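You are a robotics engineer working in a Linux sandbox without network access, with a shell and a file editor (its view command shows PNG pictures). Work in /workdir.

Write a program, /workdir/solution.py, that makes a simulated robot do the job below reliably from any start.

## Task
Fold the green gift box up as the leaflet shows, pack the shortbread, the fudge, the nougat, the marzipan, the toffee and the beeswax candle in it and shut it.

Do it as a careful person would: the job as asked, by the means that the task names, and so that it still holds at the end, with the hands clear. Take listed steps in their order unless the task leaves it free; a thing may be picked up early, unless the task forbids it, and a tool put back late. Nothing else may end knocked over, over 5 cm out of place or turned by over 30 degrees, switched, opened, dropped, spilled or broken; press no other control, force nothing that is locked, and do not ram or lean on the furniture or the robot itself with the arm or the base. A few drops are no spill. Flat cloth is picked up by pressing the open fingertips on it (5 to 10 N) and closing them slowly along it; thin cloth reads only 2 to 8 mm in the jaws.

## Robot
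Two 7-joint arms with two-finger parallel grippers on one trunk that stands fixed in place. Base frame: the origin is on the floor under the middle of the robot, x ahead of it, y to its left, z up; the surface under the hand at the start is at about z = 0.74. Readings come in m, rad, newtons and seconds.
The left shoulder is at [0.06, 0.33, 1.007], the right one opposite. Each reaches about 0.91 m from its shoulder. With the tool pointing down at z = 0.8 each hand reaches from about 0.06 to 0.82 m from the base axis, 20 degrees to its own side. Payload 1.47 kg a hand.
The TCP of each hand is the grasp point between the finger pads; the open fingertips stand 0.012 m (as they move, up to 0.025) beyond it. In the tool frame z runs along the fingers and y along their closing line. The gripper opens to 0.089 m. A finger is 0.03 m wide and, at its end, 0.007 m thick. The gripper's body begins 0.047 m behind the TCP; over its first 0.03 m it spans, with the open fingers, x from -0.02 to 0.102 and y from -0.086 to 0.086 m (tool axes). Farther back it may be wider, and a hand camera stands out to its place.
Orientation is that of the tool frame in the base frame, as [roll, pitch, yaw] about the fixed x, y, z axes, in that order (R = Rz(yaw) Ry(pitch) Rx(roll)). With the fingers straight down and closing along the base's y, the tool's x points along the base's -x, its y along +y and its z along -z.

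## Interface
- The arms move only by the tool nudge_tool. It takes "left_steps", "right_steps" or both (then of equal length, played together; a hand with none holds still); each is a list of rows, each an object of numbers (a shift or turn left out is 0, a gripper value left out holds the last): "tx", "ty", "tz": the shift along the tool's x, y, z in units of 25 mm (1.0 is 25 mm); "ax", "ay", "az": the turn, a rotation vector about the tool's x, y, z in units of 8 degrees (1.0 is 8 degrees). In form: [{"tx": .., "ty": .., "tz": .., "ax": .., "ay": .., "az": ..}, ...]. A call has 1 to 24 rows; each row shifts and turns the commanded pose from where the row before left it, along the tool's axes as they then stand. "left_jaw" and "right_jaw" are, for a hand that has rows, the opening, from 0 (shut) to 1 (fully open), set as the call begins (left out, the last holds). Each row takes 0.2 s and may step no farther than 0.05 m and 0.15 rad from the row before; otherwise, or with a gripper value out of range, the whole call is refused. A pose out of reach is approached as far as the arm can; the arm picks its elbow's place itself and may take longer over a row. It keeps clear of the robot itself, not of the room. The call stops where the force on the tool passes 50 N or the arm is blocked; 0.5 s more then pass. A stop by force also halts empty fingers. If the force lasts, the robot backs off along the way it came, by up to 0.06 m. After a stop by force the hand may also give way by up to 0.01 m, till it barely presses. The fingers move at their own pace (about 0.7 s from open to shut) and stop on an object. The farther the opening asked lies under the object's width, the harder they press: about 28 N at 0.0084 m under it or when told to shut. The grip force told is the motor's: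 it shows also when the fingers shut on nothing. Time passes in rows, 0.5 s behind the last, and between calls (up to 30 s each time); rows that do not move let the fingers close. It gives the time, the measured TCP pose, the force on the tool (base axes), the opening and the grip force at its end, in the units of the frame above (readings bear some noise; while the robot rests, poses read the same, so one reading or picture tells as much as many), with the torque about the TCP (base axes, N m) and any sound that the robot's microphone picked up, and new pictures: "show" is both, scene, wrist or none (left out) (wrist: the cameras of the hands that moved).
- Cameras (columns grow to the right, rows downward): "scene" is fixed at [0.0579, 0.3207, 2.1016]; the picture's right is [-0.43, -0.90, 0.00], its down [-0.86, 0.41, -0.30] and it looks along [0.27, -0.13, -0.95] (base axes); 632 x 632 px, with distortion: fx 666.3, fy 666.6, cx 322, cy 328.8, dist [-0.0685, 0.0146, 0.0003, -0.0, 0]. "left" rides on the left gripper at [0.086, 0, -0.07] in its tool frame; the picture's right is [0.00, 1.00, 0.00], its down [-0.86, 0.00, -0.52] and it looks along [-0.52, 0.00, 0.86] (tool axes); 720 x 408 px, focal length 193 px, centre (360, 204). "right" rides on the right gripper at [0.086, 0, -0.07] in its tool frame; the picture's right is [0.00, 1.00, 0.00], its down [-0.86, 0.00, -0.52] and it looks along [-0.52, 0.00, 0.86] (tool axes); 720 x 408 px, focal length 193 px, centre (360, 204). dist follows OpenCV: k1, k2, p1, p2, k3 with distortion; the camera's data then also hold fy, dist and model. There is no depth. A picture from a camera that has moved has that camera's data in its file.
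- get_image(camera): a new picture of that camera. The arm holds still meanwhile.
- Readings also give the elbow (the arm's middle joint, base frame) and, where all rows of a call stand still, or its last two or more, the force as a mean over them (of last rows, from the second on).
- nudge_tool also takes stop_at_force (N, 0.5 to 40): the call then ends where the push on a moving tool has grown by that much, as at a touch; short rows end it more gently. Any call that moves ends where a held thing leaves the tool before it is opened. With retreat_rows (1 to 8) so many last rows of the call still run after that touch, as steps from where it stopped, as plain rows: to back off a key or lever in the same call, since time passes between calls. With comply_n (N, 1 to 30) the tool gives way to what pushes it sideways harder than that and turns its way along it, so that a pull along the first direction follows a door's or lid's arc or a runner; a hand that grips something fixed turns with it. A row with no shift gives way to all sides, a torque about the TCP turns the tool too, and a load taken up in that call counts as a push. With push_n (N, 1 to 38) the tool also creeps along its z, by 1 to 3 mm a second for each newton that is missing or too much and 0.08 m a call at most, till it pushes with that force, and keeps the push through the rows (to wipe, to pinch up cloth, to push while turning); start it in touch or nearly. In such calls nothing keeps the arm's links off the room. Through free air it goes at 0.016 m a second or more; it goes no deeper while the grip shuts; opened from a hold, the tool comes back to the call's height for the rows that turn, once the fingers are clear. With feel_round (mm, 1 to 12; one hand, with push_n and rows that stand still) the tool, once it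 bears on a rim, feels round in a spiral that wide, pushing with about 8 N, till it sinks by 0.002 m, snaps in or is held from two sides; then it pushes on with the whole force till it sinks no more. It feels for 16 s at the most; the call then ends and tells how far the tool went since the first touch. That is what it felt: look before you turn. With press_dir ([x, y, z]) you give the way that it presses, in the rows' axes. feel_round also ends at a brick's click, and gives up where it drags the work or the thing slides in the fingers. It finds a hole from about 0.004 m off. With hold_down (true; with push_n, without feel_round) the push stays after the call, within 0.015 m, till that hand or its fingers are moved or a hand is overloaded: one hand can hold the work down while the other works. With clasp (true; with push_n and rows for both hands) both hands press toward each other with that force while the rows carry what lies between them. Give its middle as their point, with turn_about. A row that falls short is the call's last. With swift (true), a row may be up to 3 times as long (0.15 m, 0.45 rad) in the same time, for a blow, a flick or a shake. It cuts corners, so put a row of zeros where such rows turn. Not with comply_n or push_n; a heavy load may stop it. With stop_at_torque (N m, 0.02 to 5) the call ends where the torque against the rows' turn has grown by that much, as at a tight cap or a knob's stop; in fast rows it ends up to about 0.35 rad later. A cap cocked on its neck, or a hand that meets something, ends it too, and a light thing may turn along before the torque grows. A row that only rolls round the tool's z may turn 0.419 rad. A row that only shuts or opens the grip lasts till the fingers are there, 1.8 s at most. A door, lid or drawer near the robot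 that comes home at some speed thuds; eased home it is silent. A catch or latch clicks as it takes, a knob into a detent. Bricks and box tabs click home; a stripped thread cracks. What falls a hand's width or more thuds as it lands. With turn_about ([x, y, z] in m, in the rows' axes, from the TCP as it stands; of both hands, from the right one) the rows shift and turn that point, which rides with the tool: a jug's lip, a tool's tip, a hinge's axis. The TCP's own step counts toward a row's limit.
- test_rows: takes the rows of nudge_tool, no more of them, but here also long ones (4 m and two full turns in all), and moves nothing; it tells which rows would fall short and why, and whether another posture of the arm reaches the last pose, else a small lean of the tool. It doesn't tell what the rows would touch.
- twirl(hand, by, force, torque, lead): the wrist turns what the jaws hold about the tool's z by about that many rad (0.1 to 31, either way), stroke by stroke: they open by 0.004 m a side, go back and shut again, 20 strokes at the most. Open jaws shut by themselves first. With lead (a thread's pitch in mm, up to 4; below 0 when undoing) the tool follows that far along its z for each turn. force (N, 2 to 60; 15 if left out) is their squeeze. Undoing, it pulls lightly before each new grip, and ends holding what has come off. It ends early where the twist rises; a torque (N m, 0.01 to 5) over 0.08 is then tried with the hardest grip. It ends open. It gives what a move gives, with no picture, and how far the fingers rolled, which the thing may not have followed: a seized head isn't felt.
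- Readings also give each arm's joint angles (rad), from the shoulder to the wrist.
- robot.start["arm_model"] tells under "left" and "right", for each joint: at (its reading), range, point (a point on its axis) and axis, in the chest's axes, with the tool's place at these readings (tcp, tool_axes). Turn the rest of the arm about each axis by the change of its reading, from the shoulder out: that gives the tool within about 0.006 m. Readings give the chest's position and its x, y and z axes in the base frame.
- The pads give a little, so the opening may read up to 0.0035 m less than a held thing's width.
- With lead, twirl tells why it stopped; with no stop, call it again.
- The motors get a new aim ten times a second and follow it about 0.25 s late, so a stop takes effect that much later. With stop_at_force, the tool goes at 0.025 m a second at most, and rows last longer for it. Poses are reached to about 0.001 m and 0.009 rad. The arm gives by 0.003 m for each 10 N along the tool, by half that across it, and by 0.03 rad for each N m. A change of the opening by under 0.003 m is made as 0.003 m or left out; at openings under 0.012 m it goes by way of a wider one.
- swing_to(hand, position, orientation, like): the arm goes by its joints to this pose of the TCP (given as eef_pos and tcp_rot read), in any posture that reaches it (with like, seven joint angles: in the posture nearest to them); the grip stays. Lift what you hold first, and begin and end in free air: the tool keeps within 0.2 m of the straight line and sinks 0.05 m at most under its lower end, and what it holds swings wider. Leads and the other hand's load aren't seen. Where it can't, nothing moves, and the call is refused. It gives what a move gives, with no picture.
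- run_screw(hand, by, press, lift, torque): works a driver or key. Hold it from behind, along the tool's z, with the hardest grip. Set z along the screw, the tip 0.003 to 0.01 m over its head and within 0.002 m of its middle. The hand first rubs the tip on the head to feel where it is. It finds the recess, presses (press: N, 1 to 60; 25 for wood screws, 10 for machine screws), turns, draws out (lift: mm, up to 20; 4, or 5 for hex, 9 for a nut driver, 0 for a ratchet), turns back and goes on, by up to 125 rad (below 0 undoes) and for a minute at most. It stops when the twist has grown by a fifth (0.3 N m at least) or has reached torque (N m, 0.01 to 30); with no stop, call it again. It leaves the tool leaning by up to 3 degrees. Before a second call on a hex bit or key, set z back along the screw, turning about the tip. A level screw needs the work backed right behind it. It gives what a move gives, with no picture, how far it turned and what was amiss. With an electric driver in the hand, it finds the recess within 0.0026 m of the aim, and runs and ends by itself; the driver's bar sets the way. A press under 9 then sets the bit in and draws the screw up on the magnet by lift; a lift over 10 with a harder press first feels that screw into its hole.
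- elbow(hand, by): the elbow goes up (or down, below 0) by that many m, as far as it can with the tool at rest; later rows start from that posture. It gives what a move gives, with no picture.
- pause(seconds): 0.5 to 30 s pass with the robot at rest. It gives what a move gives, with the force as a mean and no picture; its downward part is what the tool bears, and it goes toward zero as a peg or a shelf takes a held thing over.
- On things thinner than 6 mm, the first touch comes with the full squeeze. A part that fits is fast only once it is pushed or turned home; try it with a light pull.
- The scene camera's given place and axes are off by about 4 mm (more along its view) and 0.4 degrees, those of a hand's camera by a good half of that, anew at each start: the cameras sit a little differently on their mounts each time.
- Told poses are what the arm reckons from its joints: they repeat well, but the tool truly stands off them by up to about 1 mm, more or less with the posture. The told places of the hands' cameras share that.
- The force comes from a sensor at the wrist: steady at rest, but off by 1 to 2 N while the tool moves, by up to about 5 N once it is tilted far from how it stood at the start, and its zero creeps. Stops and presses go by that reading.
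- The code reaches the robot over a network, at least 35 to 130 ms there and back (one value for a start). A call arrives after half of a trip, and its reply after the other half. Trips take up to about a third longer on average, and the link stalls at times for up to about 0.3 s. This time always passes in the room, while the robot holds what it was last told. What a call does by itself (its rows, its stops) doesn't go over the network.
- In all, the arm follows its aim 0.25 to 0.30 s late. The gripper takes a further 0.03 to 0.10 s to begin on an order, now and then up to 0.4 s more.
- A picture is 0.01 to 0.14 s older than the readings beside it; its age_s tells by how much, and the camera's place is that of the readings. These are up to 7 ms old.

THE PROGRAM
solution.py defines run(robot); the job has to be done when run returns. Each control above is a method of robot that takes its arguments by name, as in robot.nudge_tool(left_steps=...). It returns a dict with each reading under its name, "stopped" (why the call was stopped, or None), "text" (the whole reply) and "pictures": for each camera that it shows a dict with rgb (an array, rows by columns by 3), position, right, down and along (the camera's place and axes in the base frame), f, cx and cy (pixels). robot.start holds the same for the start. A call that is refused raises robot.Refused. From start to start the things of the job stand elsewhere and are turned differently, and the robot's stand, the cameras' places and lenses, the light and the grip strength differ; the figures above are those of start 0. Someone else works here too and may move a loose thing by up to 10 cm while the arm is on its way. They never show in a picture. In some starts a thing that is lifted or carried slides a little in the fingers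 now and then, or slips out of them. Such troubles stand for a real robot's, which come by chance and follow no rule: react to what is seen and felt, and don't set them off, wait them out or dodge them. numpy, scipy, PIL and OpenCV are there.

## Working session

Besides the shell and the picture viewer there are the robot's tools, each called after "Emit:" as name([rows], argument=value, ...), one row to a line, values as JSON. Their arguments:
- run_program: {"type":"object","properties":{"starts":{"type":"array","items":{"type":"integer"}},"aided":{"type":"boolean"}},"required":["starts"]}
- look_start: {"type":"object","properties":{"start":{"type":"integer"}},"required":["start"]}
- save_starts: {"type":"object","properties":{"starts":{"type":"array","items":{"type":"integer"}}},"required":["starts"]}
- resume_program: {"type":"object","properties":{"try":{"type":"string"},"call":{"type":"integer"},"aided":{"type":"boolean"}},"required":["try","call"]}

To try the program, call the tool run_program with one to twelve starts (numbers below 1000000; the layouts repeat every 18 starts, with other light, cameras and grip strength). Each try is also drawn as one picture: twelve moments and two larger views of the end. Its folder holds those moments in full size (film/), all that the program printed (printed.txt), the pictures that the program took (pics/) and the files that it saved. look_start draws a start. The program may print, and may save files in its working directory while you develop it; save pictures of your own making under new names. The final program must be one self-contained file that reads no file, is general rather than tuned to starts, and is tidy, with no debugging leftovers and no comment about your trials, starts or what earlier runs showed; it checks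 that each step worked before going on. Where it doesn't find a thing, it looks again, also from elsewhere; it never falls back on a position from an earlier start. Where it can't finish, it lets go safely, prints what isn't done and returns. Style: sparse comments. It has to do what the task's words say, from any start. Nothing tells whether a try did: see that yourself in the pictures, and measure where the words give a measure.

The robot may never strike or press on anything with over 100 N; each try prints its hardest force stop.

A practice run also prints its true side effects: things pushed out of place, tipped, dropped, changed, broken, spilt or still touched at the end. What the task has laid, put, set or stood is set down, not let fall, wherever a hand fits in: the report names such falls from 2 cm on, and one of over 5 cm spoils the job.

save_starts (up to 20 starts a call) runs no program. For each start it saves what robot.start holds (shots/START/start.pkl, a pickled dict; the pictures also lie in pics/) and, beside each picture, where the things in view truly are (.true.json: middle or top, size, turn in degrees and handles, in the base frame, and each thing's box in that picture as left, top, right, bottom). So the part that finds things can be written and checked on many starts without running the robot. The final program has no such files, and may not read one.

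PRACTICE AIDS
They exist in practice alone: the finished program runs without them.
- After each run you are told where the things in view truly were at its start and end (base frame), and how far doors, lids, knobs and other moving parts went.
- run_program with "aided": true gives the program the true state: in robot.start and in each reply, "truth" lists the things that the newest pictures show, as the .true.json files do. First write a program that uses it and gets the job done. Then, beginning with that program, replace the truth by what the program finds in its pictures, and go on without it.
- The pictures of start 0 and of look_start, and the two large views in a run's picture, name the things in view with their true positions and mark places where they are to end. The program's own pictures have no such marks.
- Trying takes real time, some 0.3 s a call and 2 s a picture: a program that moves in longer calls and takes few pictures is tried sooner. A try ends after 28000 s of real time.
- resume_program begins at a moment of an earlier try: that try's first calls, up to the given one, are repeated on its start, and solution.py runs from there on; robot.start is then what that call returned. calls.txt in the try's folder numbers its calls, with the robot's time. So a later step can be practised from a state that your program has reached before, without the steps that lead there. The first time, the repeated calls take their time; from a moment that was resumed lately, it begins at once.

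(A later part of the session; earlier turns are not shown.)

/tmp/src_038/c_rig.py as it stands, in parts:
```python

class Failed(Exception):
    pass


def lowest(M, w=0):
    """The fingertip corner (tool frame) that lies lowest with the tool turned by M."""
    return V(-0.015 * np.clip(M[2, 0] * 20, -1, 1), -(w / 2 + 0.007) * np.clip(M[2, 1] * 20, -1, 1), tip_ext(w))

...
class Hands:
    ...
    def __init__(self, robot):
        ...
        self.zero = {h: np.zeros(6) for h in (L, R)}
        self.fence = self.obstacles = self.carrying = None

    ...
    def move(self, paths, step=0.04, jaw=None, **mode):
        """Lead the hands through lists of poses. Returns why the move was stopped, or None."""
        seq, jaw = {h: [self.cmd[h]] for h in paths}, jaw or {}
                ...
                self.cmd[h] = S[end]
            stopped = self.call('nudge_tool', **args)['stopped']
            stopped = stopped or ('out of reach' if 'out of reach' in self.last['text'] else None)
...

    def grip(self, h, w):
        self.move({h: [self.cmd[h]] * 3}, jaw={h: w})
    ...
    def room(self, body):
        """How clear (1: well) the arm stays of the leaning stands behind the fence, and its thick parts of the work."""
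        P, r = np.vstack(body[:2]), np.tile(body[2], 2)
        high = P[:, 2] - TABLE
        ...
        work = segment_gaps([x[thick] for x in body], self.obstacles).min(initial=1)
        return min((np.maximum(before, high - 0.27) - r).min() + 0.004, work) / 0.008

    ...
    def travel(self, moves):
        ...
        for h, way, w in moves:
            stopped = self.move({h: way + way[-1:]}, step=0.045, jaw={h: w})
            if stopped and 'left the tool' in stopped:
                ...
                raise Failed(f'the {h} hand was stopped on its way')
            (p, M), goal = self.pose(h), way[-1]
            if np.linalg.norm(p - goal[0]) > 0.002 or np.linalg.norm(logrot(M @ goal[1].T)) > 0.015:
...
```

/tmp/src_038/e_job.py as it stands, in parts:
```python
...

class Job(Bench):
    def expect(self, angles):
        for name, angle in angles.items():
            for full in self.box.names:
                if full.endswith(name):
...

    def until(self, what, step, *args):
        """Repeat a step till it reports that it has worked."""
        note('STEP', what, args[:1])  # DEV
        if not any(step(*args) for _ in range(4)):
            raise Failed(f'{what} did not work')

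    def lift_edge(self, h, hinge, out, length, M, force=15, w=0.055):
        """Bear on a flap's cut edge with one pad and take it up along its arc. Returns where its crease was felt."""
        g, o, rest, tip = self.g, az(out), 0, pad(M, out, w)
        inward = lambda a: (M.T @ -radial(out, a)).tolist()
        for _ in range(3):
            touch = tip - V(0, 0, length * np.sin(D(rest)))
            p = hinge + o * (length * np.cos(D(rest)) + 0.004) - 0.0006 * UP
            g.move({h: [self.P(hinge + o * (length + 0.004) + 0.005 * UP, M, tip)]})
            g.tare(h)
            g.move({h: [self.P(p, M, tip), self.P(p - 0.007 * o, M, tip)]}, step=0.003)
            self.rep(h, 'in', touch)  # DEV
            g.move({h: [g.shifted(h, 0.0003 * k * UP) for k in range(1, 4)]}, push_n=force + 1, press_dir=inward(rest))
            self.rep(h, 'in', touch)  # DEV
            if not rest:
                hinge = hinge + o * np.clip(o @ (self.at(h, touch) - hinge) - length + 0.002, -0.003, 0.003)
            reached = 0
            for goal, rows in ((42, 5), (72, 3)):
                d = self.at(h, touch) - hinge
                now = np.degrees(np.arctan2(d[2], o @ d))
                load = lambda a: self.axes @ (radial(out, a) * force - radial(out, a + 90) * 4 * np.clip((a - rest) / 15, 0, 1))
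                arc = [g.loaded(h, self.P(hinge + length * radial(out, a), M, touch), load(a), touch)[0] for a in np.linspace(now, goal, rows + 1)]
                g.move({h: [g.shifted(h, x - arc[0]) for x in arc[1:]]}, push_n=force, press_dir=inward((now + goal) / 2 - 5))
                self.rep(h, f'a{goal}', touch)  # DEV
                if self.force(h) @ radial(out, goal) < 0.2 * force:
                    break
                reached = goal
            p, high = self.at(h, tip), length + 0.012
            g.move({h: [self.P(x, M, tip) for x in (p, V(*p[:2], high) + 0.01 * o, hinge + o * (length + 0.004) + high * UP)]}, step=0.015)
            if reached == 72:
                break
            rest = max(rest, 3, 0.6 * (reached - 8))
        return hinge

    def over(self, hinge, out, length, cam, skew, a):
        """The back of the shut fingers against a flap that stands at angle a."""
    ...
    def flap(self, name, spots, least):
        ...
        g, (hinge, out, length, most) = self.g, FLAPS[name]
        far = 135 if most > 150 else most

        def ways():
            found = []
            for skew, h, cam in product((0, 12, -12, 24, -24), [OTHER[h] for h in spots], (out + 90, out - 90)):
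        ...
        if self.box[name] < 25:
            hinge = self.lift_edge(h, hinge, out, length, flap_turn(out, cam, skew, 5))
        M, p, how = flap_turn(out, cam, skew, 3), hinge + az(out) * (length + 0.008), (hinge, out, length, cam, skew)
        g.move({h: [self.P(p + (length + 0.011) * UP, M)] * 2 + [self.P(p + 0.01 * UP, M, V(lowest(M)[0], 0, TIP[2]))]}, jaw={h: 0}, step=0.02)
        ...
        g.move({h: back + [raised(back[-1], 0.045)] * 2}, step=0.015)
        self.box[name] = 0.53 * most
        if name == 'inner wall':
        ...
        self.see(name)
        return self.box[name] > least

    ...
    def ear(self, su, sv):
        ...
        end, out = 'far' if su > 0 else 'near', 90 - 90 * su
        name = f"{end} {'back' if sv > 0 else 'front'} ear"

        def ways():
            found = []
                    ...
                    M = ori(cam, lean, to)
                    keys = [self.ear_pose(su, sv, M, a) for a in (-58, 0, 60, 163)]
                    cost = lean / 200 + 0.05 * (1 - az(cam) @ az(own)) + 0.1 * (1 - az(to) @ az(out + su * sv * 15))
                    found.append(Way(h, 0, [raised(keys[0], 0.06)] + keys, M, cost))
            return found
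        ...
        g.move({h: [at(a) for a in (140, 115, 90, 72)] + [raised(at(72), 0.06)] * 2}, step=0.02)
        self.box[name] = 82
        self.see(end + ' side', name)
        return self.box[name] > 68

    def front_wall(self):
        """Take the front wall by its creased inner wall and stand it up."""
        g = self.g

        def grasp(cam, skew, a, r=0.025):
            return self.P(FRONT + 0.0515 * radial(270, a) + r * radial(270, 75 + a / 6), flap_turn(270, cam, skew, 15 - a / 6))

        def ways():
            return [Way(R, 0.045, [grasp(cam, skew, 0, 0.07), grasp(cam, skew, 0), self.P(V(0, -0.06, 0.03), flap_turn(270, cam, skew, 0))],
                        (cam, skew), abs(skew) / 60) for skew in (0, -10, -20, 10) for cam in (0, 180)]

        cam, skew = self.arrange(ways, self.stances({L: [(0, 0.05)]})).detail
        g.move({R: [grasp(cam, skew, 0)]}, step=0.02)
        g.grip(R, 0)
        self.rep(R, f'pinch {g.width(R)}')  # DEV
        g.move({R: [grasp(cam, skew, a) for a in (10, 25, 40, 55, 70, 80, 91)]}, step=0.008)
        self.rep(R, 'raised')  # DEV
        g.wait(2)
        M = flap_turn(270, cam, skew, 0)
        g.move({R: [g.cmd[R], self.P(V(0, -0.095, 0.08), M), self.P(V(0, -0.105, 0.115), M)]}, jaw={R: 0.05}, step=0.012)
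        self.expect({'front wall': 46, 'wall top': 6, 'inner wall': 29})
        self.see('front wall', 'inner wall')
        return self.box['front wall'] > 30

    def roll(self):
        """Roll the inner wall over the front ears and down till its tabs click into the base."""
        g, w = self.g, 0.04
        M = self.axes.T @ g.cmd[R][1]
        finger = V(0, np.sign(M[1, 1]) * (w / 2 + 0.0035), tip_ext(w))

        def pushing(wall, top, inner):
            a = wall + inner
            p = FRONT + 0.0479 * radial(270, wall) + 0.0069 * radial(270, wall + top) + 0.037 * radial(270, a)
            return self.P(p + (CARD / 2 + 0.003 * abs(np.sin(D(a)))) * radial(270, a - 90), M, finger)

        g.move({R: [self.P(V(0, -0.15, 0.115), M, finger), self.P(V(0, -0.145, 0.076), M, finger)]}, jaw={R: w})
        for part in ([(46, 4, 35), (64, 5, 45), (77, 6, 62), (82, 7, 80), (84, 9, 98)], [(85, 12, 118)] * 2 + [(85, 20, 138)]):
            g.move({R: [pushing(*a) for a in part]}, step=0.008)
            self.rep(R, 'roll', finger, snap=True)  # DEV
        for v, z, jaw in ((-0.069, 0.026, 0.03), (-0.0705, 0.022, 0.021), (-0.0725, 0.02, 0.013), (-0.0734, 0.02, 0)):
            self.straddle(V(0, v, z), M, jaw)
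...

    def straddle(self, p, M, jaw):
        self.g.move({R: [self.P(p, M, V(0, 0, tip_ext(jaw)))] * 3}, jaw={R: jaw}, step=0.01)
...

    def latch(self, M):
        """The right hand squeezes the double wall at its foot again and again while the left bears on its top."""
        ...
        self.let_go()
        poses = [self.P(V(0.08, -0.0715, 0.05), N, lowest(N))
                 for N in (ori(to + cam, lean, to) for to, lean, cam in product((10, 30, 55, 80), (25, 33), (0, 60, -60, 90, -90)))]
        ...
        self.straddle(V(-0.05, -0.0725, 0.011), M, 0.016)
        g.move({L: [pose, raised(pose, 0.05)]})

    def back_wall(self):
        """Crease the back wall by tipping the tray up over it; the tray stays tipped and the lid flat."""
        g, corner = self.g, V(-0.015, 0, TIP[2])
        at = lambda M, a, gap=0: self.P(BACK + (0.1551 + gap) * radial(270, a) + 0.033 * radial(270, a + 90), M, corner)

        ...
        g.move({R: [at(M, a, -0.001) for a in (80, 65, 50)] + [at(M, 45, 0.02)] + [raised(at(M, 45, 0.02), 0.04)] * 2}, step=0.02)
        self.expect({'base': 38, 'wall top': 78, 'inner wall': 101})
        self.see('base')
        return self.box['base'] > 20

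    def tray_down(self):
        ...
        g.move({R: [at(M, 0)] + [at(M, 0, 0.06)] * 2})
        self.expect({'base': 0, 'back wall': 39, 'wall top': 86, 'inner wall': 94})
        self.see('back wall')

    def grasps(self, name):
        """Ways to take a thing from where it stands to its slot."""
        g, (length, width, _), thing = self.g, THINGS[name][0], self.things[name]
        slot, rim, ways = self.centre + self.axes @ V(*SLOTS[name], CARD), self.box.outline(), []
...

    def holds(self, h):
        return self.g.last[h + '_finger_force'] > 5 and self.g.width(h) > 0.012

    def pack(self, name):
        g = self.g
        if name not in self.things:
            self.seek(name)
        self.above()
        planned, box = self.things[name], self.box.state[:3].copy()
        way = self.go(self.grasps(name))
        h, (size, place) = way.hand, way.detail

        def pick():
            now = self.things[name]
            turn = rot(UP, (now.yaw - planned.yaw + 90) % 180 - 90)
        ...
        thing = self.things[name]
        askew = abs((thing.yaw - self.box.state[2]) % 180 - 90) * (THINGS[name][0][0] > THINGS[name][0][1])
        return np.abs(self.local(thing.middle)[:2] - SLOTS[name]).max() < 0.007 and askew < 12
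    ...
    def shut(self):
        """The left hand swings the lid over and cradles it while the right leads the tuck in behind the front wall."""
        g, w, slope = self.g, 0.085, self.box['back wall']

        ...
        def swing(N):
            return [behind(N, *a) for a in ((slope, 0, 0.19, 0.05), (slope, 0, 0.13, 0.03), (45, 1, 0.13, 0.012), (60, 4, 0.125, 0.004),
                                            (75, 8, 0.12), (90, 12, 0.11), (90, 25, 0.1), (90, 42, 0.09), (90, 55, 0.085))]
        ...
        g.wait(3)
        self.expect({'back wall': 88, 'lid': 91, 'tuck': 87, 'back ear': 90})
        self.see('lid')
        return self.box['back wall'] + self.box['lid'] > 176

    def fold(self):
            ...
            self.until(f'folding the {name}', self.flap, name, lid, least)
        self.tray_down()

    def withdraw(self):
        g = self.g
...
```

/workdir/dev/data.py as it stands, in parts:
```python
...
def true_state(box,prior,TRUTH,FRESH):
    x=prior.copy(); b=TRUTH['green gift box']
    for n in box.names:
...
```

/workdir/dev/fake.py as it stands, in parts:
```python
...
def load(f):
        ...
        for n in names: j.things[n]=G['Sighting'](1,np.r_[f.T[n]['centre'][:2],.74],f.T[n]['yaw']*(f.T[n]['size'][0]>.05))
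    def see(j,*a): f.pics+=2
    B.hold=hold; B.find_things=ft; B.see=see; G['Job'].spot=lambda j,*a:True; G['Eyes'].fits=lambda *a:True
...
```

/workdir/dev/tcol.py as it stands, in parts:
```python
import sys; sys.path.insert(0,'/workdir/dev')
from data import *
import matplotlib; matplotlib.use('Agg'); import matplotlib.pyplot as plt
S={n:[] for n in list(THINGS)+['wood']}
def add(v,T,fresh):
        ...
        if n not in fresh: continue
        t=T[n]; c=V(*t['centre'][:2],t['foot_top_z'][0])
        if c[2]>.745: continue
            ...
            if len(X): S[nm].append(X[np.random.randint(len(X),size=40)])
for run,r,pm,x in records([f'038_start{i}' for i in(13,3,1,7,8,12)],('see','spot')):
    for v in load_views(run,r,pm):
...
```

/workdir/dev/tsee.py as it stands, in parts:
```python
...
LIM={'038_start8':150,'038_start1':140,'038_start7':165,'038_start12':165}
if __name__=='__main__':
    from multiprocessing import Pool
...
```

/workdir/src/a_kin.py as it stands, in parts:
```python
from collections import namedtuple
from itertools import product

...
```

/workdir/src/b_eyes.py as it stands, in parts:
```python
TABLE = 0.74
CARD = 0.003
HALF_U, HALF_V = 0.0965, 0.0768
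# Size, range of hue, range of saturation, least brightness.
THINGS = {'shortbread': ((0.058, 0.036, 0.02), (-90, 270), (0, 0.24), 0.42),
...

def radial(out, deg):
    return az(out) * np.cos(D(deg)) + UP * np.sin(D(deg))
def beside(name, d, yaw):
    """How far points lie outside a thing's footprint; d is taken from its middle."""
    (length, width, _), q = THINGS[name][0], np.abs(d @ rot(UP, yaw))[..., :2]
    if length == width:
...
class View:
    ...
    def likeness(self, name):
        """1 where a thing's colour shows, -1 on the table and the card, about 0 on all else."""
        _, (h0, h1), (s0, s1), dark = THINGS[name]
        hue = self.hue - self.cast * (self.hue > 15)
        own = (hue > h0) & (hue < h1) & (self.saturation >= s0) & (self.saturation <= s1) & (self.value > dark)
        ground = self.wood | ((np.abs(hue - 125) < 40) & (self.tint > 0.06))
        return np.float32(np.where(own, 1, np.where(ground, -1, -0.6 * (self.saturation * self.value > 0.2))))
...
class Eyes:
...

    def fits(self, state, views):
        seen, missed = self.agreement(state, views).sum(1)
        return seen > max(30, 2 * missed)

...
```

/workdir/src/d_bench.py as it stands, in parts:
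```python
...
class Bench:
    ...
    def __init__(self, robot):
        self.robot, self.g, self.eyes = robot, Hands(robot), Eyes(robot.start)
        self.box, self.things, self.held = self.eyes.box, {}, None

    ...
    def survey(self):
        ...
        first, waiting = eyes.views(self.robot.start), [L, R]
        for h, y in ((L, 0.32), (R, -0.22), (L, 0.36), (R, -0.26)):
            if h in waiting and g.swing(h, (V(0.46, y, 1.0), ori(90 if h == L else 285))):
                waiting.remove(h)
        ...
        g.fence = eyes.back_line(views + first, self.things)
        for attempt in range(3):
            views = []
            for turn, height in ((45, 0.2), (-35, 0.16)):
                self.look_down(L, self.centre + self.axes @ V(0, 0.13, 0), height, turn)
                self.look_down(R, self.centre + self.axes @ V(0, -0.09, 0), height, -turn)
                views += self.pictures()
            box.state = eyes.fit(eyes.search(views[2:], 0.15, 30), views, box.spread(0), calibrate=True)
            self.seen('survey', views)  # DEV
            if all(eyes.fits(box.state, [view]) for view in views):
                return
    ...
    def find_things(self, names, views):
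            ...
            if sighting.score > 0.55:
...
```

View /workdir/pics/m.png

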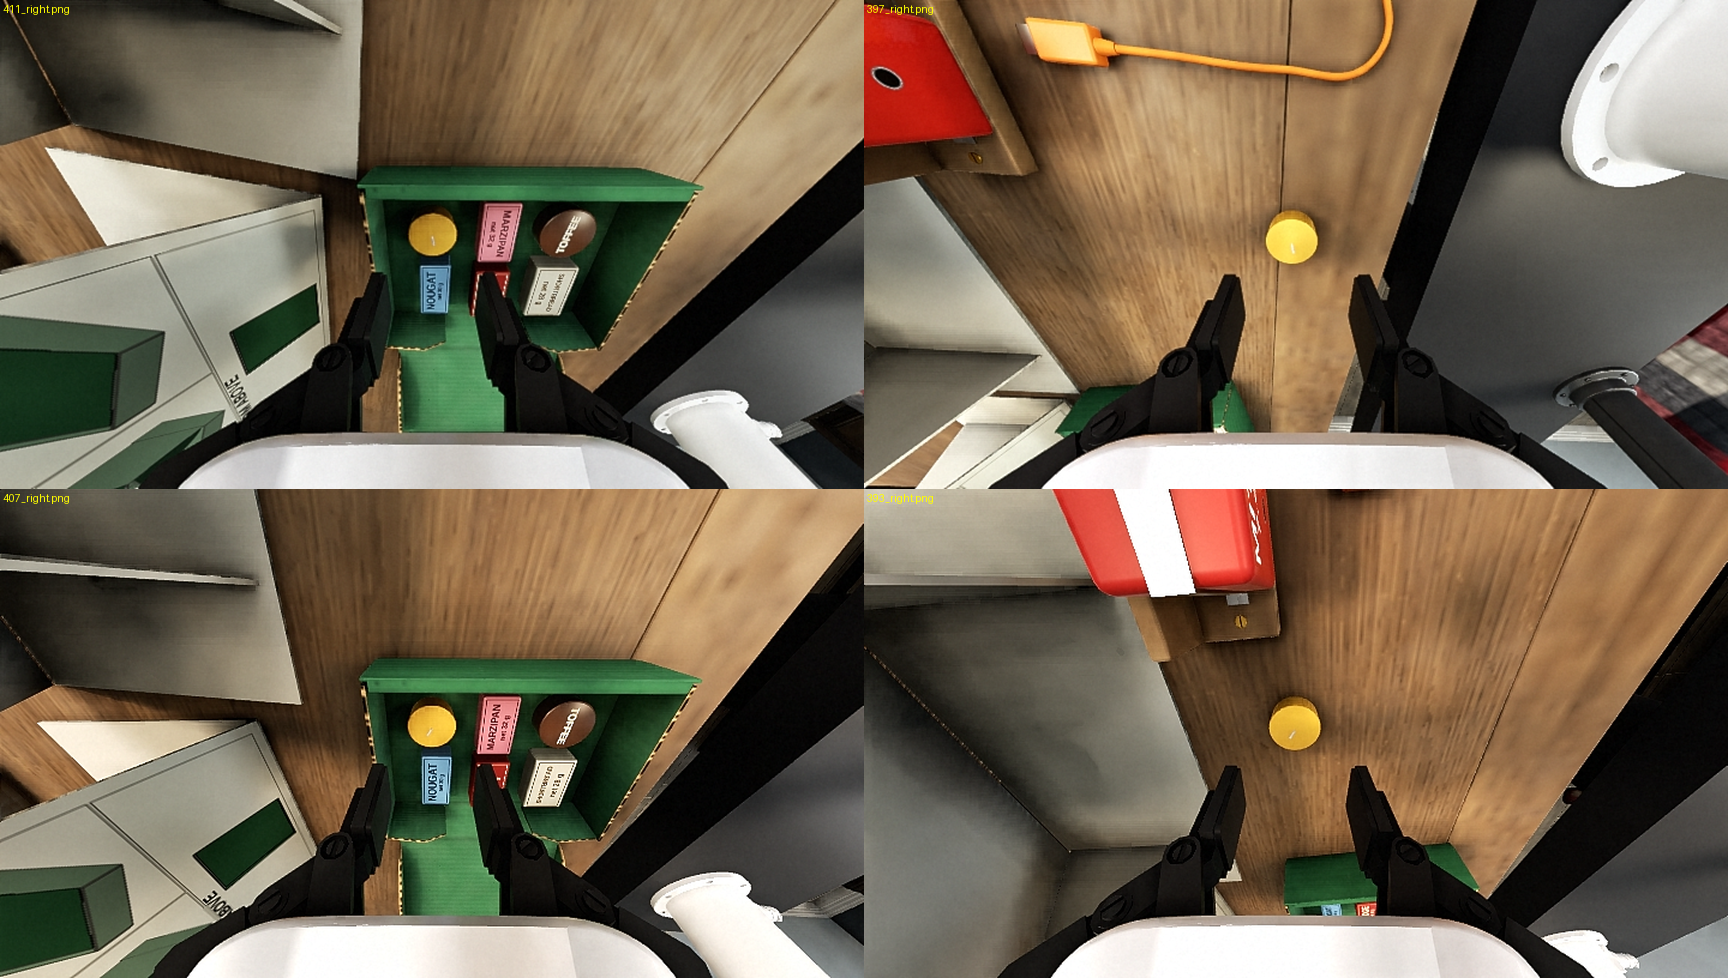

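```bash
cd /workdir; python - <<'EOF'
s=open('dev/tcol.py').read()
s=s.replace("import matplotlib; matplotlib.use('Agg'); import matplotlib.pyplot as plt\n","")
s=s[:s.index("fig,ax=")]+'''
im=np.full((520,1500,3),255,np.uint8)
for k in(0,1):
    for h in range(-30,66,10): x=k*750+int((h+30)*7.5); cv2.line(im,(x,0),(x,500),(220,220,220)); cv2.putText(im,str(h),(x,515),0,.4,(0,0,0))
for y in range(0,501,50): cv2.line(im,(0,y),(1500,y),(220,220,220))
for n,c in(('wood',(120,120,120)),('beeswax candle',(230,180,0)),('toffee',(0,0,255)),('fudge',(255,0,0)),('marzipan',(255,0,255)),('shortbread',(0,170,0))):
    X=np.vstack(S[n]); X=X[np.random.randint(len(X),size=7000)]+np.random.randn(7000,3)*(0.15,0.002,0.002); X=X[(X[:,0]>-30)&(X[:,0]<65)]
    for k in(0,1): im[np.clip(500-X[:,1+k]*500,0,500).astype(int),(k*750+(X[:,0]+30)*7.5).astype(int)]=c
Image.fromarray(im).save('pics/m.png')
'''
open('dev/tcol.py','w').write(s)
EOF
python dev/tcol.py && echo ok
```

```text
ok
```

View /workdir/pics/m.png

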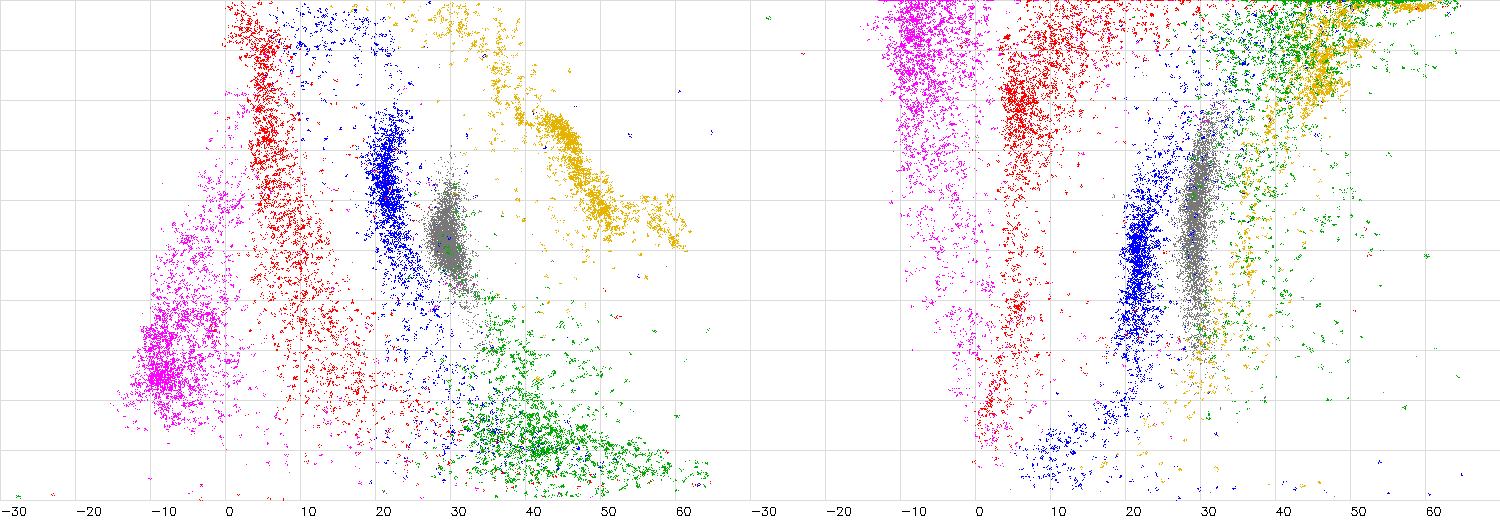

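```bash
cd /workdir; cat > dev/tfind.py <<'EOF'
import sys; sys.path.insert(0,'/workdir/dev')
from data import *
def test(E,v,T,names,tag,out,centre):
    for n in names:
        t=T[n]; c=V(*t['centre'][:2],t['foot_top_z'][0]); px,d=v.project(c)
        vis_=v.sees(px,d) and 20<px[1]<225 and d<.42
        if c[2]>.742: s,m,y=E.find(n,[v],c+V(.004,-.003,0),0.03,.743)
        else: s,m,y=E.find(n,[v],centre-V(0,.24,0),0.33)
        out.append((tag,n,vis_,s,np.linalg.norm((m-c)[:2])*1000,abs((y-t['yaw']+90)%180-90)*(t['size'][0]>.05),c[2]>.742))
def one(a):
    out=[]
    if isinstance(a,int):
        st=start(a); E=Eyes(st); T=truth(a)
        test(E,[v for v in E.views(st) if v.hand==R][0],T,THINGS,f'shot{a}',out,V(*T['green gift box']['centre']))
    else:
        E=Eyes(start(0)); k=0
        for run,r,pm,x in records([a],('see','spot')):
            k+=1
            if r[0]=='spot' or k%5==1: test(E,load_views(run,r,pm)[-1],r[5],[r[2]] if r[0]=='spot' else [n for n in THINGS if n in r[6] and r[5][n]['foot_top_z'][0]<.742],f'{a}#{r[1]}',out,V(*x[:2],.74))
    return out
if __name__=='__main__':
    from multiprocessing import Pool
    with Pool(2) as p: O=sum(p.map(one,sys.argv[1:] or list(range(18))+[f'038_start{i}' for i in(13,3,1,7,8,12)],1),[])
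    for n in THINGS:
        good=[o for o in O if o[1]==n and o[2] and o[4]<12]; bad=[o for o in O if o[1]==n and o[4]>=12]
        print(n,len(good),'score',np.percentile([o[3] for o in good],(0,10,50)).round(2),'in box',[round(o[3],2) for o in good if o[6]],'err',np.percentile([o[4] for o in good],(50,100)).round(1),max(o[5] for o in good),'false',sorted((round(o[3],2),o[0]) for o in bad)[-2:],'missed',[(o[0],round(o[3],2)) for o in bad if o[2]][:5])
EOF
export OMP_NUM_THREADS=1; python dev/tfind.py; python - <<'EOF'
p='/workdir/src/b_eyes.py'; s=open(p).read()
a=s.index("# Size, range of hue"); b=s.index("def radial")
s=s[:a]+'''THINGS = {'shortbread': (0.058, 0.036, 0.02), 'fudge': (0.056, 0.03, 0.02), 'nougat': (0.058, 0.026, 0.02),
          'marzipan': (0.052, 0.028, 0.019), 'toffee': (0.043, 0.043, 0.019), 'beeswax candle': (0.038, 0.038, 0.021)}
# The least brightness, then rows of saturation, lowest hue and highest hue.
COLOURS = {'shortbread': (0.3, (0, -90, 270), (0.07, -90, 270), (0.12, 25, 90), (0.4, 36, 52)),
           'fudge': (0.15, (0.15, 5, 24), (1, 0, 9)),
           'nougat': (0.15, (0.15, 175, 230), (0.9, 175, 230)),
           'marzipan': (0.15, (0.12, -35, 4), (0.7, -12, 2)),
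           'toffee': (0.05, (0.25, 18, 27.5), (0.7, 15, 26), (1, 8, 25)),
           'beeswax candle': (0.15, (0.4, 42, 70), (0.75, 35, 60), (1, 26, 52))}


'''+s[b:]
s=s.replace("THINGS[name][0]","THINGS[name]")
s=s.replace('''        _, (h0, h1), (s0, s1), dark = THINGS[name]
        hue = self.hue - self.cast * (self.hue > 15)
        own = (hue > h0) & (hue < h1) & (self.saturation >= s0) & (self.saturation <= s1) & (self.value > dark)
''','''        dark, (s, low, high) = COLOURS[name][0], np.array(COLOURS[name][1:]).T
        hue = self.hue - self.cast * (self.hue > 15)
        own = (hue > np.interp(self.saturation, s, low, 360, 360)) & (hue < np.interp(self.saturation, s, high)) & (self.value > dark)
''')
open(p,'w').write(s)
EOF
echo; python dev/tfind.py
```

```text
shortbread 28 score [0.38 0.66 0.87] in box [0.9, 0.9] err [2.1 5.8] 2.0 false [(0.51, '038_start7#63'), (0.58, '038_start13#12')] missed [('038_start13#175', 0.33)]
fudge 28 score [0.32 0.68 0.8 ] in box [0.87, 0.86] err [2.2 6.3] 2.0 false [(0.41, '038_start13#271'), (0.42, '038_start13#12')] missed [('038_start3#12', 0.4), ('038_start1#192', 0.4), ('038_start12#161', 0.29)]
nougat 29 score [0.29 0.67 0.79] in box [0.9, 0.89] err [1.4 5.8] 5.0 false [(0.31, '038_start7#63'), (0.32, '038_start3#12')] missed [('038_start3#12', 0.32)]
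marzipan 30 score [0.51 0.62 0.76] in box [0.76, 0.77] err [2.1 7.1] 7.0 false [(0.39, '038_start13#12'), (0.39, '038_start13#271')] missed [('038_start13#12', 0.39)]
toffee 31 score [0.29 0.65 0.75] in box [0.7, 0.71] err [1.4 5.8] 0.0 false [(0.31, '038_start7#162'), (0.52, 'shot7')] missed []
beeswax candle 26 score [0.38 0.43 0.73] in box [0.68, 0.38, 0.38] err [ 2.1 11.7] 0.0 false [(0.32, '038_start12#111'), (0.32, '038_start12#161')] missed [('038_start13#110', 0.24), ('038_start12#161', 0.32)]

shortbread 28 score [0.44 0.67 0.88] in box [0.91, 0.91] err [2.  5.8] 3.0 false [(0.56, '038_start13#12'), (0.56, '038_start8#12')] missed [('038_start13#175', 0.38)]
fudge 29 score [0.3  0.68 0.82] in box [0.87, 0.88] err [1.4 6.3] 3.0 false [(0.42, '038_start13#12'), (0.44, '038_start1#192')] missed [('038_start1#192', 0.44), ('038_start12#161', 0.31)]
nougat 29 score [0.37 0.7  0.79] in box [0.9, 0.89] err [1.4 5.8] 3.0 false [(0.31, '038_start7#63'), (0.32, '038_start3#12')] missed [('038_start3#12', 0.32)]
marzipan 31 score [0.52 0.69 0.78] in box [0.79, 0.78] err [2.2 6.7] 4.0 false [(0.28, '038_start7#127'), (0.39, '038_start13#271')] missed []
toffee 31 score [0.32 0.66 0.78] in box [0.71, 0.72] err [1.4 5.8] 0.0 false [(0.29, '038_start7#12'), (0.31, '038_start7#162')] missed []
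beeswax candle 28 score [0.3  0.75 0.85] in box [0.79, 0.75, 0.75] err [1.4 6.7] 0.0 false [(0.29, 'shot6'), (0.32, '038_start12#111')] missed []
```

```bash
cd /workdir; cat > dev/ed.py <<'EOF'
class Ed:
    def __init__(s,f): s.p='/workdir/src/'+f+'.py'; s.s=open(s.p).read()
    def __enter__(s): return s
    def __exit__(s,t,*a):
        if t is None: open(s.p,'w').write(s.s)
    def r(s,a,b,n=1):
        assert s.s.count(a)>=1 and (n!=1 or s.s.count(a)==1),(s.s.count(a),a); s.s=s.s.replace(a,b)
    def cut(s,a,b,new=''):
        assert s.s.count(a)==1,(s.s.count(a),a); i=s.s.index(a); j=s.s.index(b,i+1) if b else len(s.s); s.s=s.s[:i]+new+s.s[j:]
EOF
python - <<'EOF'
import sys; sys.path.insert(0,'/workdir/dev')
from ed import Ed
with Ed('c_rig') as e:
    e.r('''class Failed(Exception):
    pass
''','''class Failed(Exception):
    """The job cannot be finished."""


class Stopped(Failed):
    """A step was broken off and may be tried again."""
''')
    e.r('self.fence = self.obstacles = self.carrying = None','self.fence = self.slopes = self.obstacles = self.carrying = None')
    e.r('"""Lead the hands through lists of poses. Returns why the move was stopped, or None."""','"""Lead the hands through lists of poses. Tells whether a touch that was felt for, or a lost load, ended the move."""')
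    e.cut("            stopped = self.call('nudge_tool', **args)['stopped']","    def grip(",'''            stopped, meant = self.call('nudge_tool', **args)['stopped'], dict(self.cmd)
            stopped = stopped or 'out of reach' * ('out of reach' in self.last['text'])
            for h in (L, R):
                if stopped or ('push_n' in mode and h in seq):
                    self.sync(h)
            if 'left the tool' in stopped and not self.carrying:
                # Card that lay between the fingers counts as a held thing.
                here = np.argmin([sum(np.linalg.norm(S[k][0] - self.cmd[h][0]) for h, S in seq.items()) for k in range(first, end)])
                return self.move({h: seq[h][first + here + 1:] if h in seq else [meant[h]] for h in (L, R)}, min(1.1 * step, 0.049), jaw)
            if 'left the tool' in stopped or (stopped and 'stop_at_force' in mode):
                return True
            if stopped:
                raise Stopped(stopped)
        return False

''')
    e.cut("        P, r = np.vstack(body[:2])","        thick =",'''        P, r = np.vstack([body[0], body[1], (body[0] + body[1]) / 2]), np.tile(body[2], 3)
        high, slope = P[:, 2] - TABLE, np.interp(P[:, 1] - r, self.fence[:, 1], self.slopes)
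        before = (self.back(P[:, 1]) + slope * np.minimum(high, STAND) - P[:, 0]) / np.hypot(1, slope)
        before = np.where(high > STAND, np.hypot(np.maximum(before, 0), high - STAND), before)
''')
    e.r("return min((np.maximum(before, high - 0.27) - r).min() + 0.004, work) / 0.008","return min((before - r).min() + 0.002, work) / 0.008")
    e.cut("            stopped = self.move({h: way + way[-1:]}","            (p, M), goal",'''            if self.move({h: way + way[-1:]}, step=0.045, jaw={h: w}):
                return False
''')
with Ed('b_eyes') as e:
    e.r("CARD = 0.003\n","STAND = 0.27\nCARD = 0.003\n")
    e.r('''    def fits(self, state, views):
        seen, missed = self.agreement(state, views).sum(1)
        return seen > max(30, 2 * missed)''','''    def fits(self, state, views, odds=2):
        seen, missed = self.agreement(state, views).sum(1)
        return seen > odds * max(20, missed)''')
with Ed('d_bench') as e:
    e.r("self.box, self.things, self.held = self.eyes.box, {}, None","self.box, self.things, self.held, self.last_seen = self.eyes.box, {}, None, None")
    e.r("        for h, y in ((L, 0.32)","        g.move({h: [(np.maximum(p, V(-9, -9, 1.07)), M)] for h, (p, M) in g.cmd.items()})\n        for h, y in ((L, 0.32)")
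    e.r("V(0.46, y, 1.0)","V(0.46, y, 1.07)")
    e.r("        for attempt in range(3):\n            views = []\n","""        # The leaflet behind the blank leans well back; what stands beside it may be nearly upright.
        g.slopes = np.interp(g.fence[:, 1] - (self.centre + self.axes @ V(0, 0.066, 0))[1], (-0.13, -0.11), (0.14, 0.5))
        for _ in range(3):
            views = []
""")
    e.r("                views += self.pictures()\n","                views += self.pictures()\n                self.find_things(THINGS.keys() - self.things.keys(), views[-1:])\n")
    e.r("            box.state = eyes.fit(eyes.search(views[2:], 0.15, 30), views, box.spread(0), calibrate=True)\n","            box.state = eyes.fit(eyes.search(views[2:], 0.15, 30), views, box.spread(0), calibrate=True)\n            self.last_seen = box.state.copy()\n")
    e.r("if sighting.score > 0.55:","if sighting.score > 0.6:")
    e.cut("    def see(self","    def stance(self",'''    def see(self, *folded):
        """Look where the box is and how its creases stand; those named may be at any angle. Tells whether it has moved."""
        eyes, box = self.eyes, self.box
        for turn in (0, 40, -40, 80):
            views = self.pictures()
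            state = eyes.track(box.state, views, folded)
            if not eyes.fits(state, views, 3.5):
                guesses = eyes.search(views, 0.14, 35), self.last_seen, np.r_[state[:3], self.last_seen[3:]]
                state = max([state] + [eyes.track(guess, views, folded) for guess in guesses], key=lambda s: eyes.score(s, views) + 8 * (s is state))
            self.seen(folded, views, state)  # DEV
            if eyes.fits(state, views):
                moved = (np.abs(state - box.state)[:3] > (0.012, 0.012, 4)).any()
                box.state, self.last_seen = state, state.copy()
                if moved:
                    self.let_go()
                return moved
            self.let_go()
            for h, v in ((L, 0.13), (R, -0.1)):
                if h != self.g.carrying:
                    self.look_down(h, self.centre + V(0, v, 0), 0.24, turn)
        raise Failed('the box is not recognised')

''')
    e.r("if not self.moved():","if not self.see():",3)
    e.r("                return way\n            self.let_go()\n","                return way\n")
    e.r("raise Failed('the box cannot be held down')","raise Stopped('the box cannot be held down')")
    e.r("    def berth(self",'''    def holds(self, h):
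        return self.g.last[h + '_finger_force'] > 5 and self.g.width(h) > 0.012

    def back_off(self):
        """Set down what is carried, open the fingers and lift both hands off the work."""
        g, h = self.g, self.g.carrying
        if h and self.holds(h):
            g.move({h: [g.shifted(h, (0.007 - self.at(h)[2]) * UP)]}, step=0.01, stop_at_force=5)
        g.carrying = self.held = None
        for h in (R, L):
            pose, w = g.pose(h), g.width(h)
            g.move({h: [pose] * 3 + [raised(pose, np.clip(0.13 - self.at(h)[2], 0.03, 0.1))]}, step=0.015, jaw={h: min(WMAX, w + 0.015 * (w > 0.002))})

    def berth(self''')
    e.r("max(0.23, self.g.back","max(0.262, self.g.back")
with Ed('e_job') as e:
    e.cut("    def until(self","    def over(self",'''    def until(self, what, step, *args):
        """Repeat a step till it reports that it has worked."""
        note('STEP', what, args[:1])  # DEV
        self.doing = what
        for _ in range(5):
            try:
                if step(*args):
                    return
            except Stopped:
                self.back_off()
                self.see(*self.creases)
            note('RETRY')  # DEV
        raise Failed('five tries did not work')

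    def check(self, angles):
        """Look at the creases in work, which should now stand at about these angles."""
        self.expect(angles)
        self.see(*self.creases)

    def lift_edge(self, h, hinge, out, length, M, rest, force=15, w=0.055):
        """Bear on a flap's cut edge with one pad and take it up along its arc. Returns where its crease was felt."""
        g, o, tip = self.g, az(out), pad(M, out, w)
        inward = lambda a: (M.T @ -radial(out, a)).tolist()

        def arc(goal, rows):
            d = self.at(h, touch) - hinge
            now = np.degrees(np.arctan2(d[2], o @ d))
            load = lambda a: self.axes @ (radial(out, a) * force - radial(out, a + 90) * 4 * np.clip((a - rest) / 15, 0, 1))
            path = [g.loaded(h, self.P(hinge + length * radial(out, a), M, touch), load(a), touch)[0] for a in np.linspace(now, goal, rows + 1)]
            g.move({h: [g.shifted(h, x - path[0]) for x in path[1:]]}, push_n=force, press_dir=inward((now + goal) / 2 - 5))
            self.rep(h, f'a{goal}', touch)  # DEV

        for _ in range(3):
            touch = tip - V(0, 0, length * np.sin(D(rest)))
            p = hinge + o * (length * np.cos(D(rest)) + 0.004) - 0.0006 * UP
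            g.move({h: [self.P(hinge + o * (length + 0.004) + 0.005 * UP, M, tip)]})
            g.tare(h)
            g.move({h: [self.P(p, M, tip), self.P(p - 0.007 * o, M, tip)]}, step=0.003)
            self.rep(h, 'in', touch)  # DEV
            g.move({h: [g.shifted(h, 0.0003 * k * UP) for k in range(1, 4)]}, push_n=force + 1, press_dir=inward(rest))
            self.rep(h, 'in', touch)  # DEV
            if self.force(h) @ o > 0.4 * force:
                hinge = hinge + o * np.clip(o @ (self.at(h, touch) - hinge) - length + 0.002, -0.003, 0.003) * (rest == 0)
                arc(42, 5)
            bears = self.force(h) @ radial(out, 42) > 0.4 * force and self.at(h, touch)[2] > 0.015
            if bears:
                arc(72, 3)
            p, high = self.at(h, tip), length + 0.012
            g.move({h: [self.P(x, M, tip) for x in (p, V(*p[:2], high) + 0.01 * o, hinge + o * (length + 0.004) + high * UP)]}, step=0.015)
            if bears:
                break
            rest = max(rest, 3)
        return hinge

''')
    e.r("        far = 135 if most > 150 else most\n","        far, self.creases = 135 if most > 150 else most, [name] + [name[:-4] + ear for ear in ('front ear', 'back ear') if 'side' in name]\n")
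    e.r("flap_turn(out, cam, skew, 5))\n        M, p, how","flap_turn(out, cam, skew, 5), max(0, self.box[name] - 3))\n        M, p, how")
    e.cut("        self.box[name] = 0.53 * most","        return self.box[name] > least",'''        self.check({name: 66, 'wall top': 6} if name == 'inner wall' else dict(zip(self.creases, (0.53 * most, -37, -37))))
''')
    e.r("""        name = f"{end} {'back' if sv > 0 else 'front'} ear"\n""","""        name = f"{end} {'back' if sv > 0 else 'front'} ear"\n        self.creases = end + ' side', name\n""")
    e.r("for a in (-58, 0, 60, 163)]","for a in (-58, -20, 20, 60, 110, 163)]")
    e.r("[raised(keys[0], 0.06)] + keys, M, cost)","[raised(keys[0], 0.06)] + keys + [raised(keys[3], 0.065)], M, cost)")
    e.cut("        self.box[name] = 82\n","        return self.box[name] > 68","        self.check({name: 82, end + ' side': self.box[end + ' side'] - 5})\n")
    e.cut("    def front_wall(self","    def straddle(self",'''    def front_wall(self):
        """Take the front wall by its creased inner wall and stand it up."""
        g, box, self.creases = self.g, self.box, ('front wall', 'inner wall')
        first = min(box['front wall'], 60)
        slope = np.clip(first + box['wall top'] + box['inner wall'], 75, 100)

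        def grasp(cam, skew, a, r=0.025):
            b = np.interp(a, (first, 91), (slope, 90))
            return self.P(FRONT + 0.0515 * radial(270, a) + r * radial(270, b), flap_turn(270, cam, skew, 90 - b))

        def ways():
            return [Way(R, 0.045, [grasp(cam, skew, first, 0.07), grasp(cam, skew, first), grasp(cam, skew, 91)], (cam, skew), abs(skew) / 60)
                    for skew in (0, -10, -20, 10) for cam in (0, 180)]

        cam, skew = self.arrange(ways, self.stances({L: [(0, 0.05)]})).detail
        g.move({R: [grasp(cam, skew, first)]}, step=0.02)
        g.grip(R, 0)
        self.rep(R, f'pinch {g.width(R)}')  # DEV
        g.move({R: [grasp(cam, skew, a) for a in np.linspace(first, 91, 8)[1:]]}, step=0.008)
        self.rep(R, 'raised')  # DEV
        g.wait(2)
        M = flap_turn(270, cam, skew, 0)
        g.move({R: [g.cmd[R], self.P(V(0, -0.095, 0.08), M), self.P(V(0, -0.105, 0.115), M)]}, jaw={R: 0.05}, step=0.012)
        self.check({'front wall': 46, 'wall top': 6, 'inner wall': 30})
        return box['front wall'] > 30

    def roll(self):
        """One finger rolls the inner wall over the front ears and down; the other keeps the front wall upright."""
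        g, box, w, self.creases = self.g, self.box, 0.042, ('front wall', 'inner wall')

        def path(cam, skew):
            turns = [(V(0, v, z), flap_turn(270, cam, skew, tilt)) for v, z, tilt in (
                (-0.145, 0.115, 20), (-0.14, 0.068, 30), (-0.118, 0.067, 35), (-0.092, 0.073, 38), (-0.065, 0.071, 40),
                (-0.0495, 0.062, 38), (-0.046, 0.052, 22), (-0.0473, 0.038, 8), (-0.053, 0.0305, 0))]
            return [self.P(p, M, pad(M, 90, w) * (0, 1, 1)) for p, M in turns]

        def ways():
            return [Way(R, w, path(cam, skew), (cam, skew), abs(skew) / 60) for skew in (0, -10, -20, 10) for cam in (0, 180)]

        cam, skew = self.arrange(ways, self.stances({L: [(0, 0.05)]})).detail
        M = flap_turn(270, cam, skew, 0)
        g.move({R: path(cam, skew)[:2]})
        for part in (slice(2, 6), slice(6, 9)):  # DEV
            g.move({R: path(cam, skew)[part]}, step=0.008)  # DEV
            self.rep(R, 'roll', pad(M, 90, w) * (0, 1, 1), snap=True)  # DEV
        #FINAL g.move({R: path(cam, skew)[2:]}, step=0.008)
        for v, z, jaw in ((-0.069, 0.026, 0.03), (-0.0705, 0.022, 0.021), (-0.0725, 0.02, 0.013), (-0.0734, 0.02, 0)):
            self.straddle(V(0, v, z), M, jaw)
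        locked = g.width(R) < 0.022 and self.latch(M, ori(cam, 12, 180))
        g.grip(R, 0.04)
        g.move({R: [g.shifted(R, 0.085 * UP)] * 2})
        self.check(dict(zip(('front wall', 'wall top', 'inner wall', 'front ear', 'side'), (90, 86, 94, 90, 89) if locked else (51, 20, 60, 82, 85))))
        return box['front wall'] > 80 and box['wall top'] + box['inner wall'] > 150

''')
    e.cut("    def latch(self","        poses = [self.P(V(0.08",'''    def latch(self, upright, M):
        """The right hand squeezes the double wall at its foot again and again while the left bears on its top, till the tabs click."""
        g = self.g
        self.straddle(V(0, -0.069, 0.022), upright, 0.02)
        for v, jaw in ((-0.069, 0.02), (-0.0725, 0), (-0.0725, 0.0125)):
            self.straddle(V(-0.05, v, 0.011), M, jaw)
        self.let_go()
        self.expect({'front wall': 90, 'wall top': 55, 'inner wall': 121, 'front ear': 90, 'side': 88})
        views = self.pictures()
        state = self.eyes.track(self.box.state, views, ())
        self.seen((), views, state)  # DEV
        self.box.state = state
''')
    e.r("        g.move({L: [pose, raised(pose, 0.05)]})\n","        borne = g.wrench(L)[2] > 15\n        g.move({L: [pose, raised(pose, 0.05)]})\n        return clicks > 0 or borne\n")
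    e.r("        g, corner = self.g, V(-0.015, 0, TIP[2])\n","        g, corner, self.creases = self.g, V(-0.015, 0, TIP[2]), ('base', 'back wall')\n")
    e.r("        self.expect({'base': 38, 'wall top': 78, 'inner wall': 101})\n        self.see('base')\n","        self.check({'base': 38, 'back wall': 0})\n")
    e.r("        g = self.g\n        self.let_go()\n        at = lambda M, a, gap=0: self.P(BACK + 0.1503","        g, self.creases = self.g, ('base', 'back wall')\n        self.withdraw(L)\n        at = lambda M, a, gap=0: self.P(BACK + 0.1503")
    e.r("        self.expect({'base': 0, 'back wall': 39, 'wall top': 86, 'inner wall': 94})\n        self.see('back wall')\n","        self.check({'base': 0, 'back wall': 39, 'wall top': 87, 'inner wall': 93})\n        return self.box['base'] < 8\n")
    e.r("THINGS[name][0], self.things[name]","THINGS[name], self.things[name]")
    e.r("(THINGS[name][0][0] > THINGS[name][0][1])","(THINGS[name][0] > THINGS[name][1])")
    e.cut("    def holds(self","    def pack(self")
    e.r("        if name not in self.things:\n            self.seek(name)\n        self.above()","        self.creases = ['back wall']\n        if name not in self.things:\n            self.seek(name)\n        self.above()")
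    e.r("g, w, slope = self.g, 0.085, self.box['back wall']","g, w, self.creases = self.g, 0.085, ('back wall', 'lid', 'tuck')\n        now = self.box['back wall'], self.box['lid']")
    e.cut("            return [behind(N, *a) for a in ((slope","        def ways():\n            return [Way(L, w",'''            stages = ((45, 1, 0.13, 0.012), (60, 4, 0.125, 0.004), (75, 8, 0.12), (90, 12, 0.11), (90, 25, 0.1), (90, 42, 0.09), (90, 55, 0.085))
            return [behind(N, *a) for a in [(*now, 0.19, 0.05), (*now, 0.13, 0.03)] + [s for s in stages if sum(s[:2]) > sum(now)]]

''')
    e.r("        self.expect({'back wall': 88, 'lid': 91, 'tuck': 87, 'back ear': 90})\n        self.see('lid')\n","        self.check({'back wall': 88, 'lid': 91, 'tuck': 87, 'back ear': 90})\n")
    e.r("        self.tray_down()\n","        self.until('setting the tray down', self.tray_down)\n")
    e.cut("    def withdraw(self",None,'''    def fill(self):
        missing = list(THINGS)
        for _ in range(3):
            for name in missing:
                self.until(f'packing the {name}', self.pack, name)
            self.look_down(R, self.centre + self.axes @ V(0, 0.06, 0), 0.17)
            views = self.pictures([R])
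            missing = [name for name in THINGS if not (self.spot(name, views, 0.02) and self.packed(name))]
            if not missing:
                return
        raise Failed('not seen in the box: ' + ', '.join(missing))

    def withdraw(self, *hands):
        self.let_go()
        for h in hands:
            self.go([Way(h, self.g.jaw[h], [self.g.park(h)], None, 0)])


def run(robot):
    job = Job(robot)
    try:
        job.survey()
        job.fold()
        job.fill()
        job.until('shutting the lid', job.shut)
        job.withdraw(L, R)
        note('DONE')  # DEV
    except (Failed, robot.Refused) as why:
        note('FAILED', why)  # DEV
        print(f'Not done: {job.doing} and all that follows ({why}).')
        with suppress(Failed, robot.Refused):
            job.back_off()
''')
    e.r("class Job(Bench):\n","class Job(Bench):\n    doing, creases = 'finding the box', ()\n\n")
with Ed('a_kin') as e:
    e.r("from itertools","from contextlib import suppress\nfrom itertools")
with Ed('z_dev') as e:
    e.cut("    if state is None: return None","def _spotted","\n\n")
    e.r("s.held, s.g.fence,","s.held, (s.g.fence, s.g.slopes),")
EOF
sed -i 's/def see(j,\*a): f.pics+=2/def see(j,*a): f.pics+=2\n    G["Eyes"].track=lambda e,s,*a:s/' dev/fake.py
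sh b.sh; export OMP_NUM_THREADS=1; time python dev/fake.py
```

```text
multiprocessing.pool.RemoteTraceback: 
"""
Traceback (most recent call last):
  File "/workdir/dev/fake.py", line 53, in one
    G['print']=lambda *a:None; G['run'](f)
                               ~~~~~~~~^^^
  File "/workdir/solution.py", line 1461, in run
    job.survey()
    ~~~~~~~~~~^^
  File "/workdir/solution.py", line 792, in survey
    self.look_down(L, self.centre + self.axes @ V(0, 0.13, 0), height, turn)
    ~~~~~~~~~~~~~~^^^^^^^^^^^^^^^^^^^^^^^^^^^^^^^^^^^^^^^^^^^^^^^^^^^^^^^^^^
  File "/workdir/solution.py", line 769, in look_down
    self.go([Way(h, WMAX, [(V(*place[:2], TABLE + height) + 0.04 * az(cam) + d, ori(cam))], None, 0.04 * i + 3 * np.linalg.norm(d))
    ~~~~~~~^^^^^^^^^^^^^^^^^^^^^^^^^^^^^^^^^^^^^^^^^^^^^^^^^^^^^^^^^^^^^^^^^^^^^^^^^^^^^^^^^^^^^^^^^^^^^^^^^^^^^^^^^^^^^^^^^^^^^^^^
  File "/workdir/solution.py", line 750, in go
    g, clear, best = self.g, self.above(), (-9, None, None, 0)
                             ~~~~~~~~~~^^
  File "/workdir/solution.py", line 743, in above
    points = np.vstack([rim[rim[:, 2] > TABLE + 0.01][::2], rim[self.box.panel == 0].mean(0)] + [t.middle for t in self.things.values()])
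                                                            ~~~^^^^^^^^^^^^^^^^^^^^^
IndexError: boolean index did not match indexed array along axis 0; size of axis is 826 but size of corresponding boolean axis is 1652
"""

The above exception was the direct cause of the following exception:

Traceback (most recent call last):
  File "/workdir/dev/fake.py", line 65, in <module>
    for r in p.imap(one,[int(x) for x in sys.argv[1:]] or range(18)): print(r,flush=True)
             ~~~~~~^^^^^^^^^^^^^^^^^^^^^^^^^^^^^^^^^^^^^^^^^^^^^^^^^
IndexError: boolean index did not match indexed array along axis 0; size of axis is 826 but size of corresponding boolean axis is 1652

real	0m3.613s
user	0m5.682s
sys	0m1.185s
```

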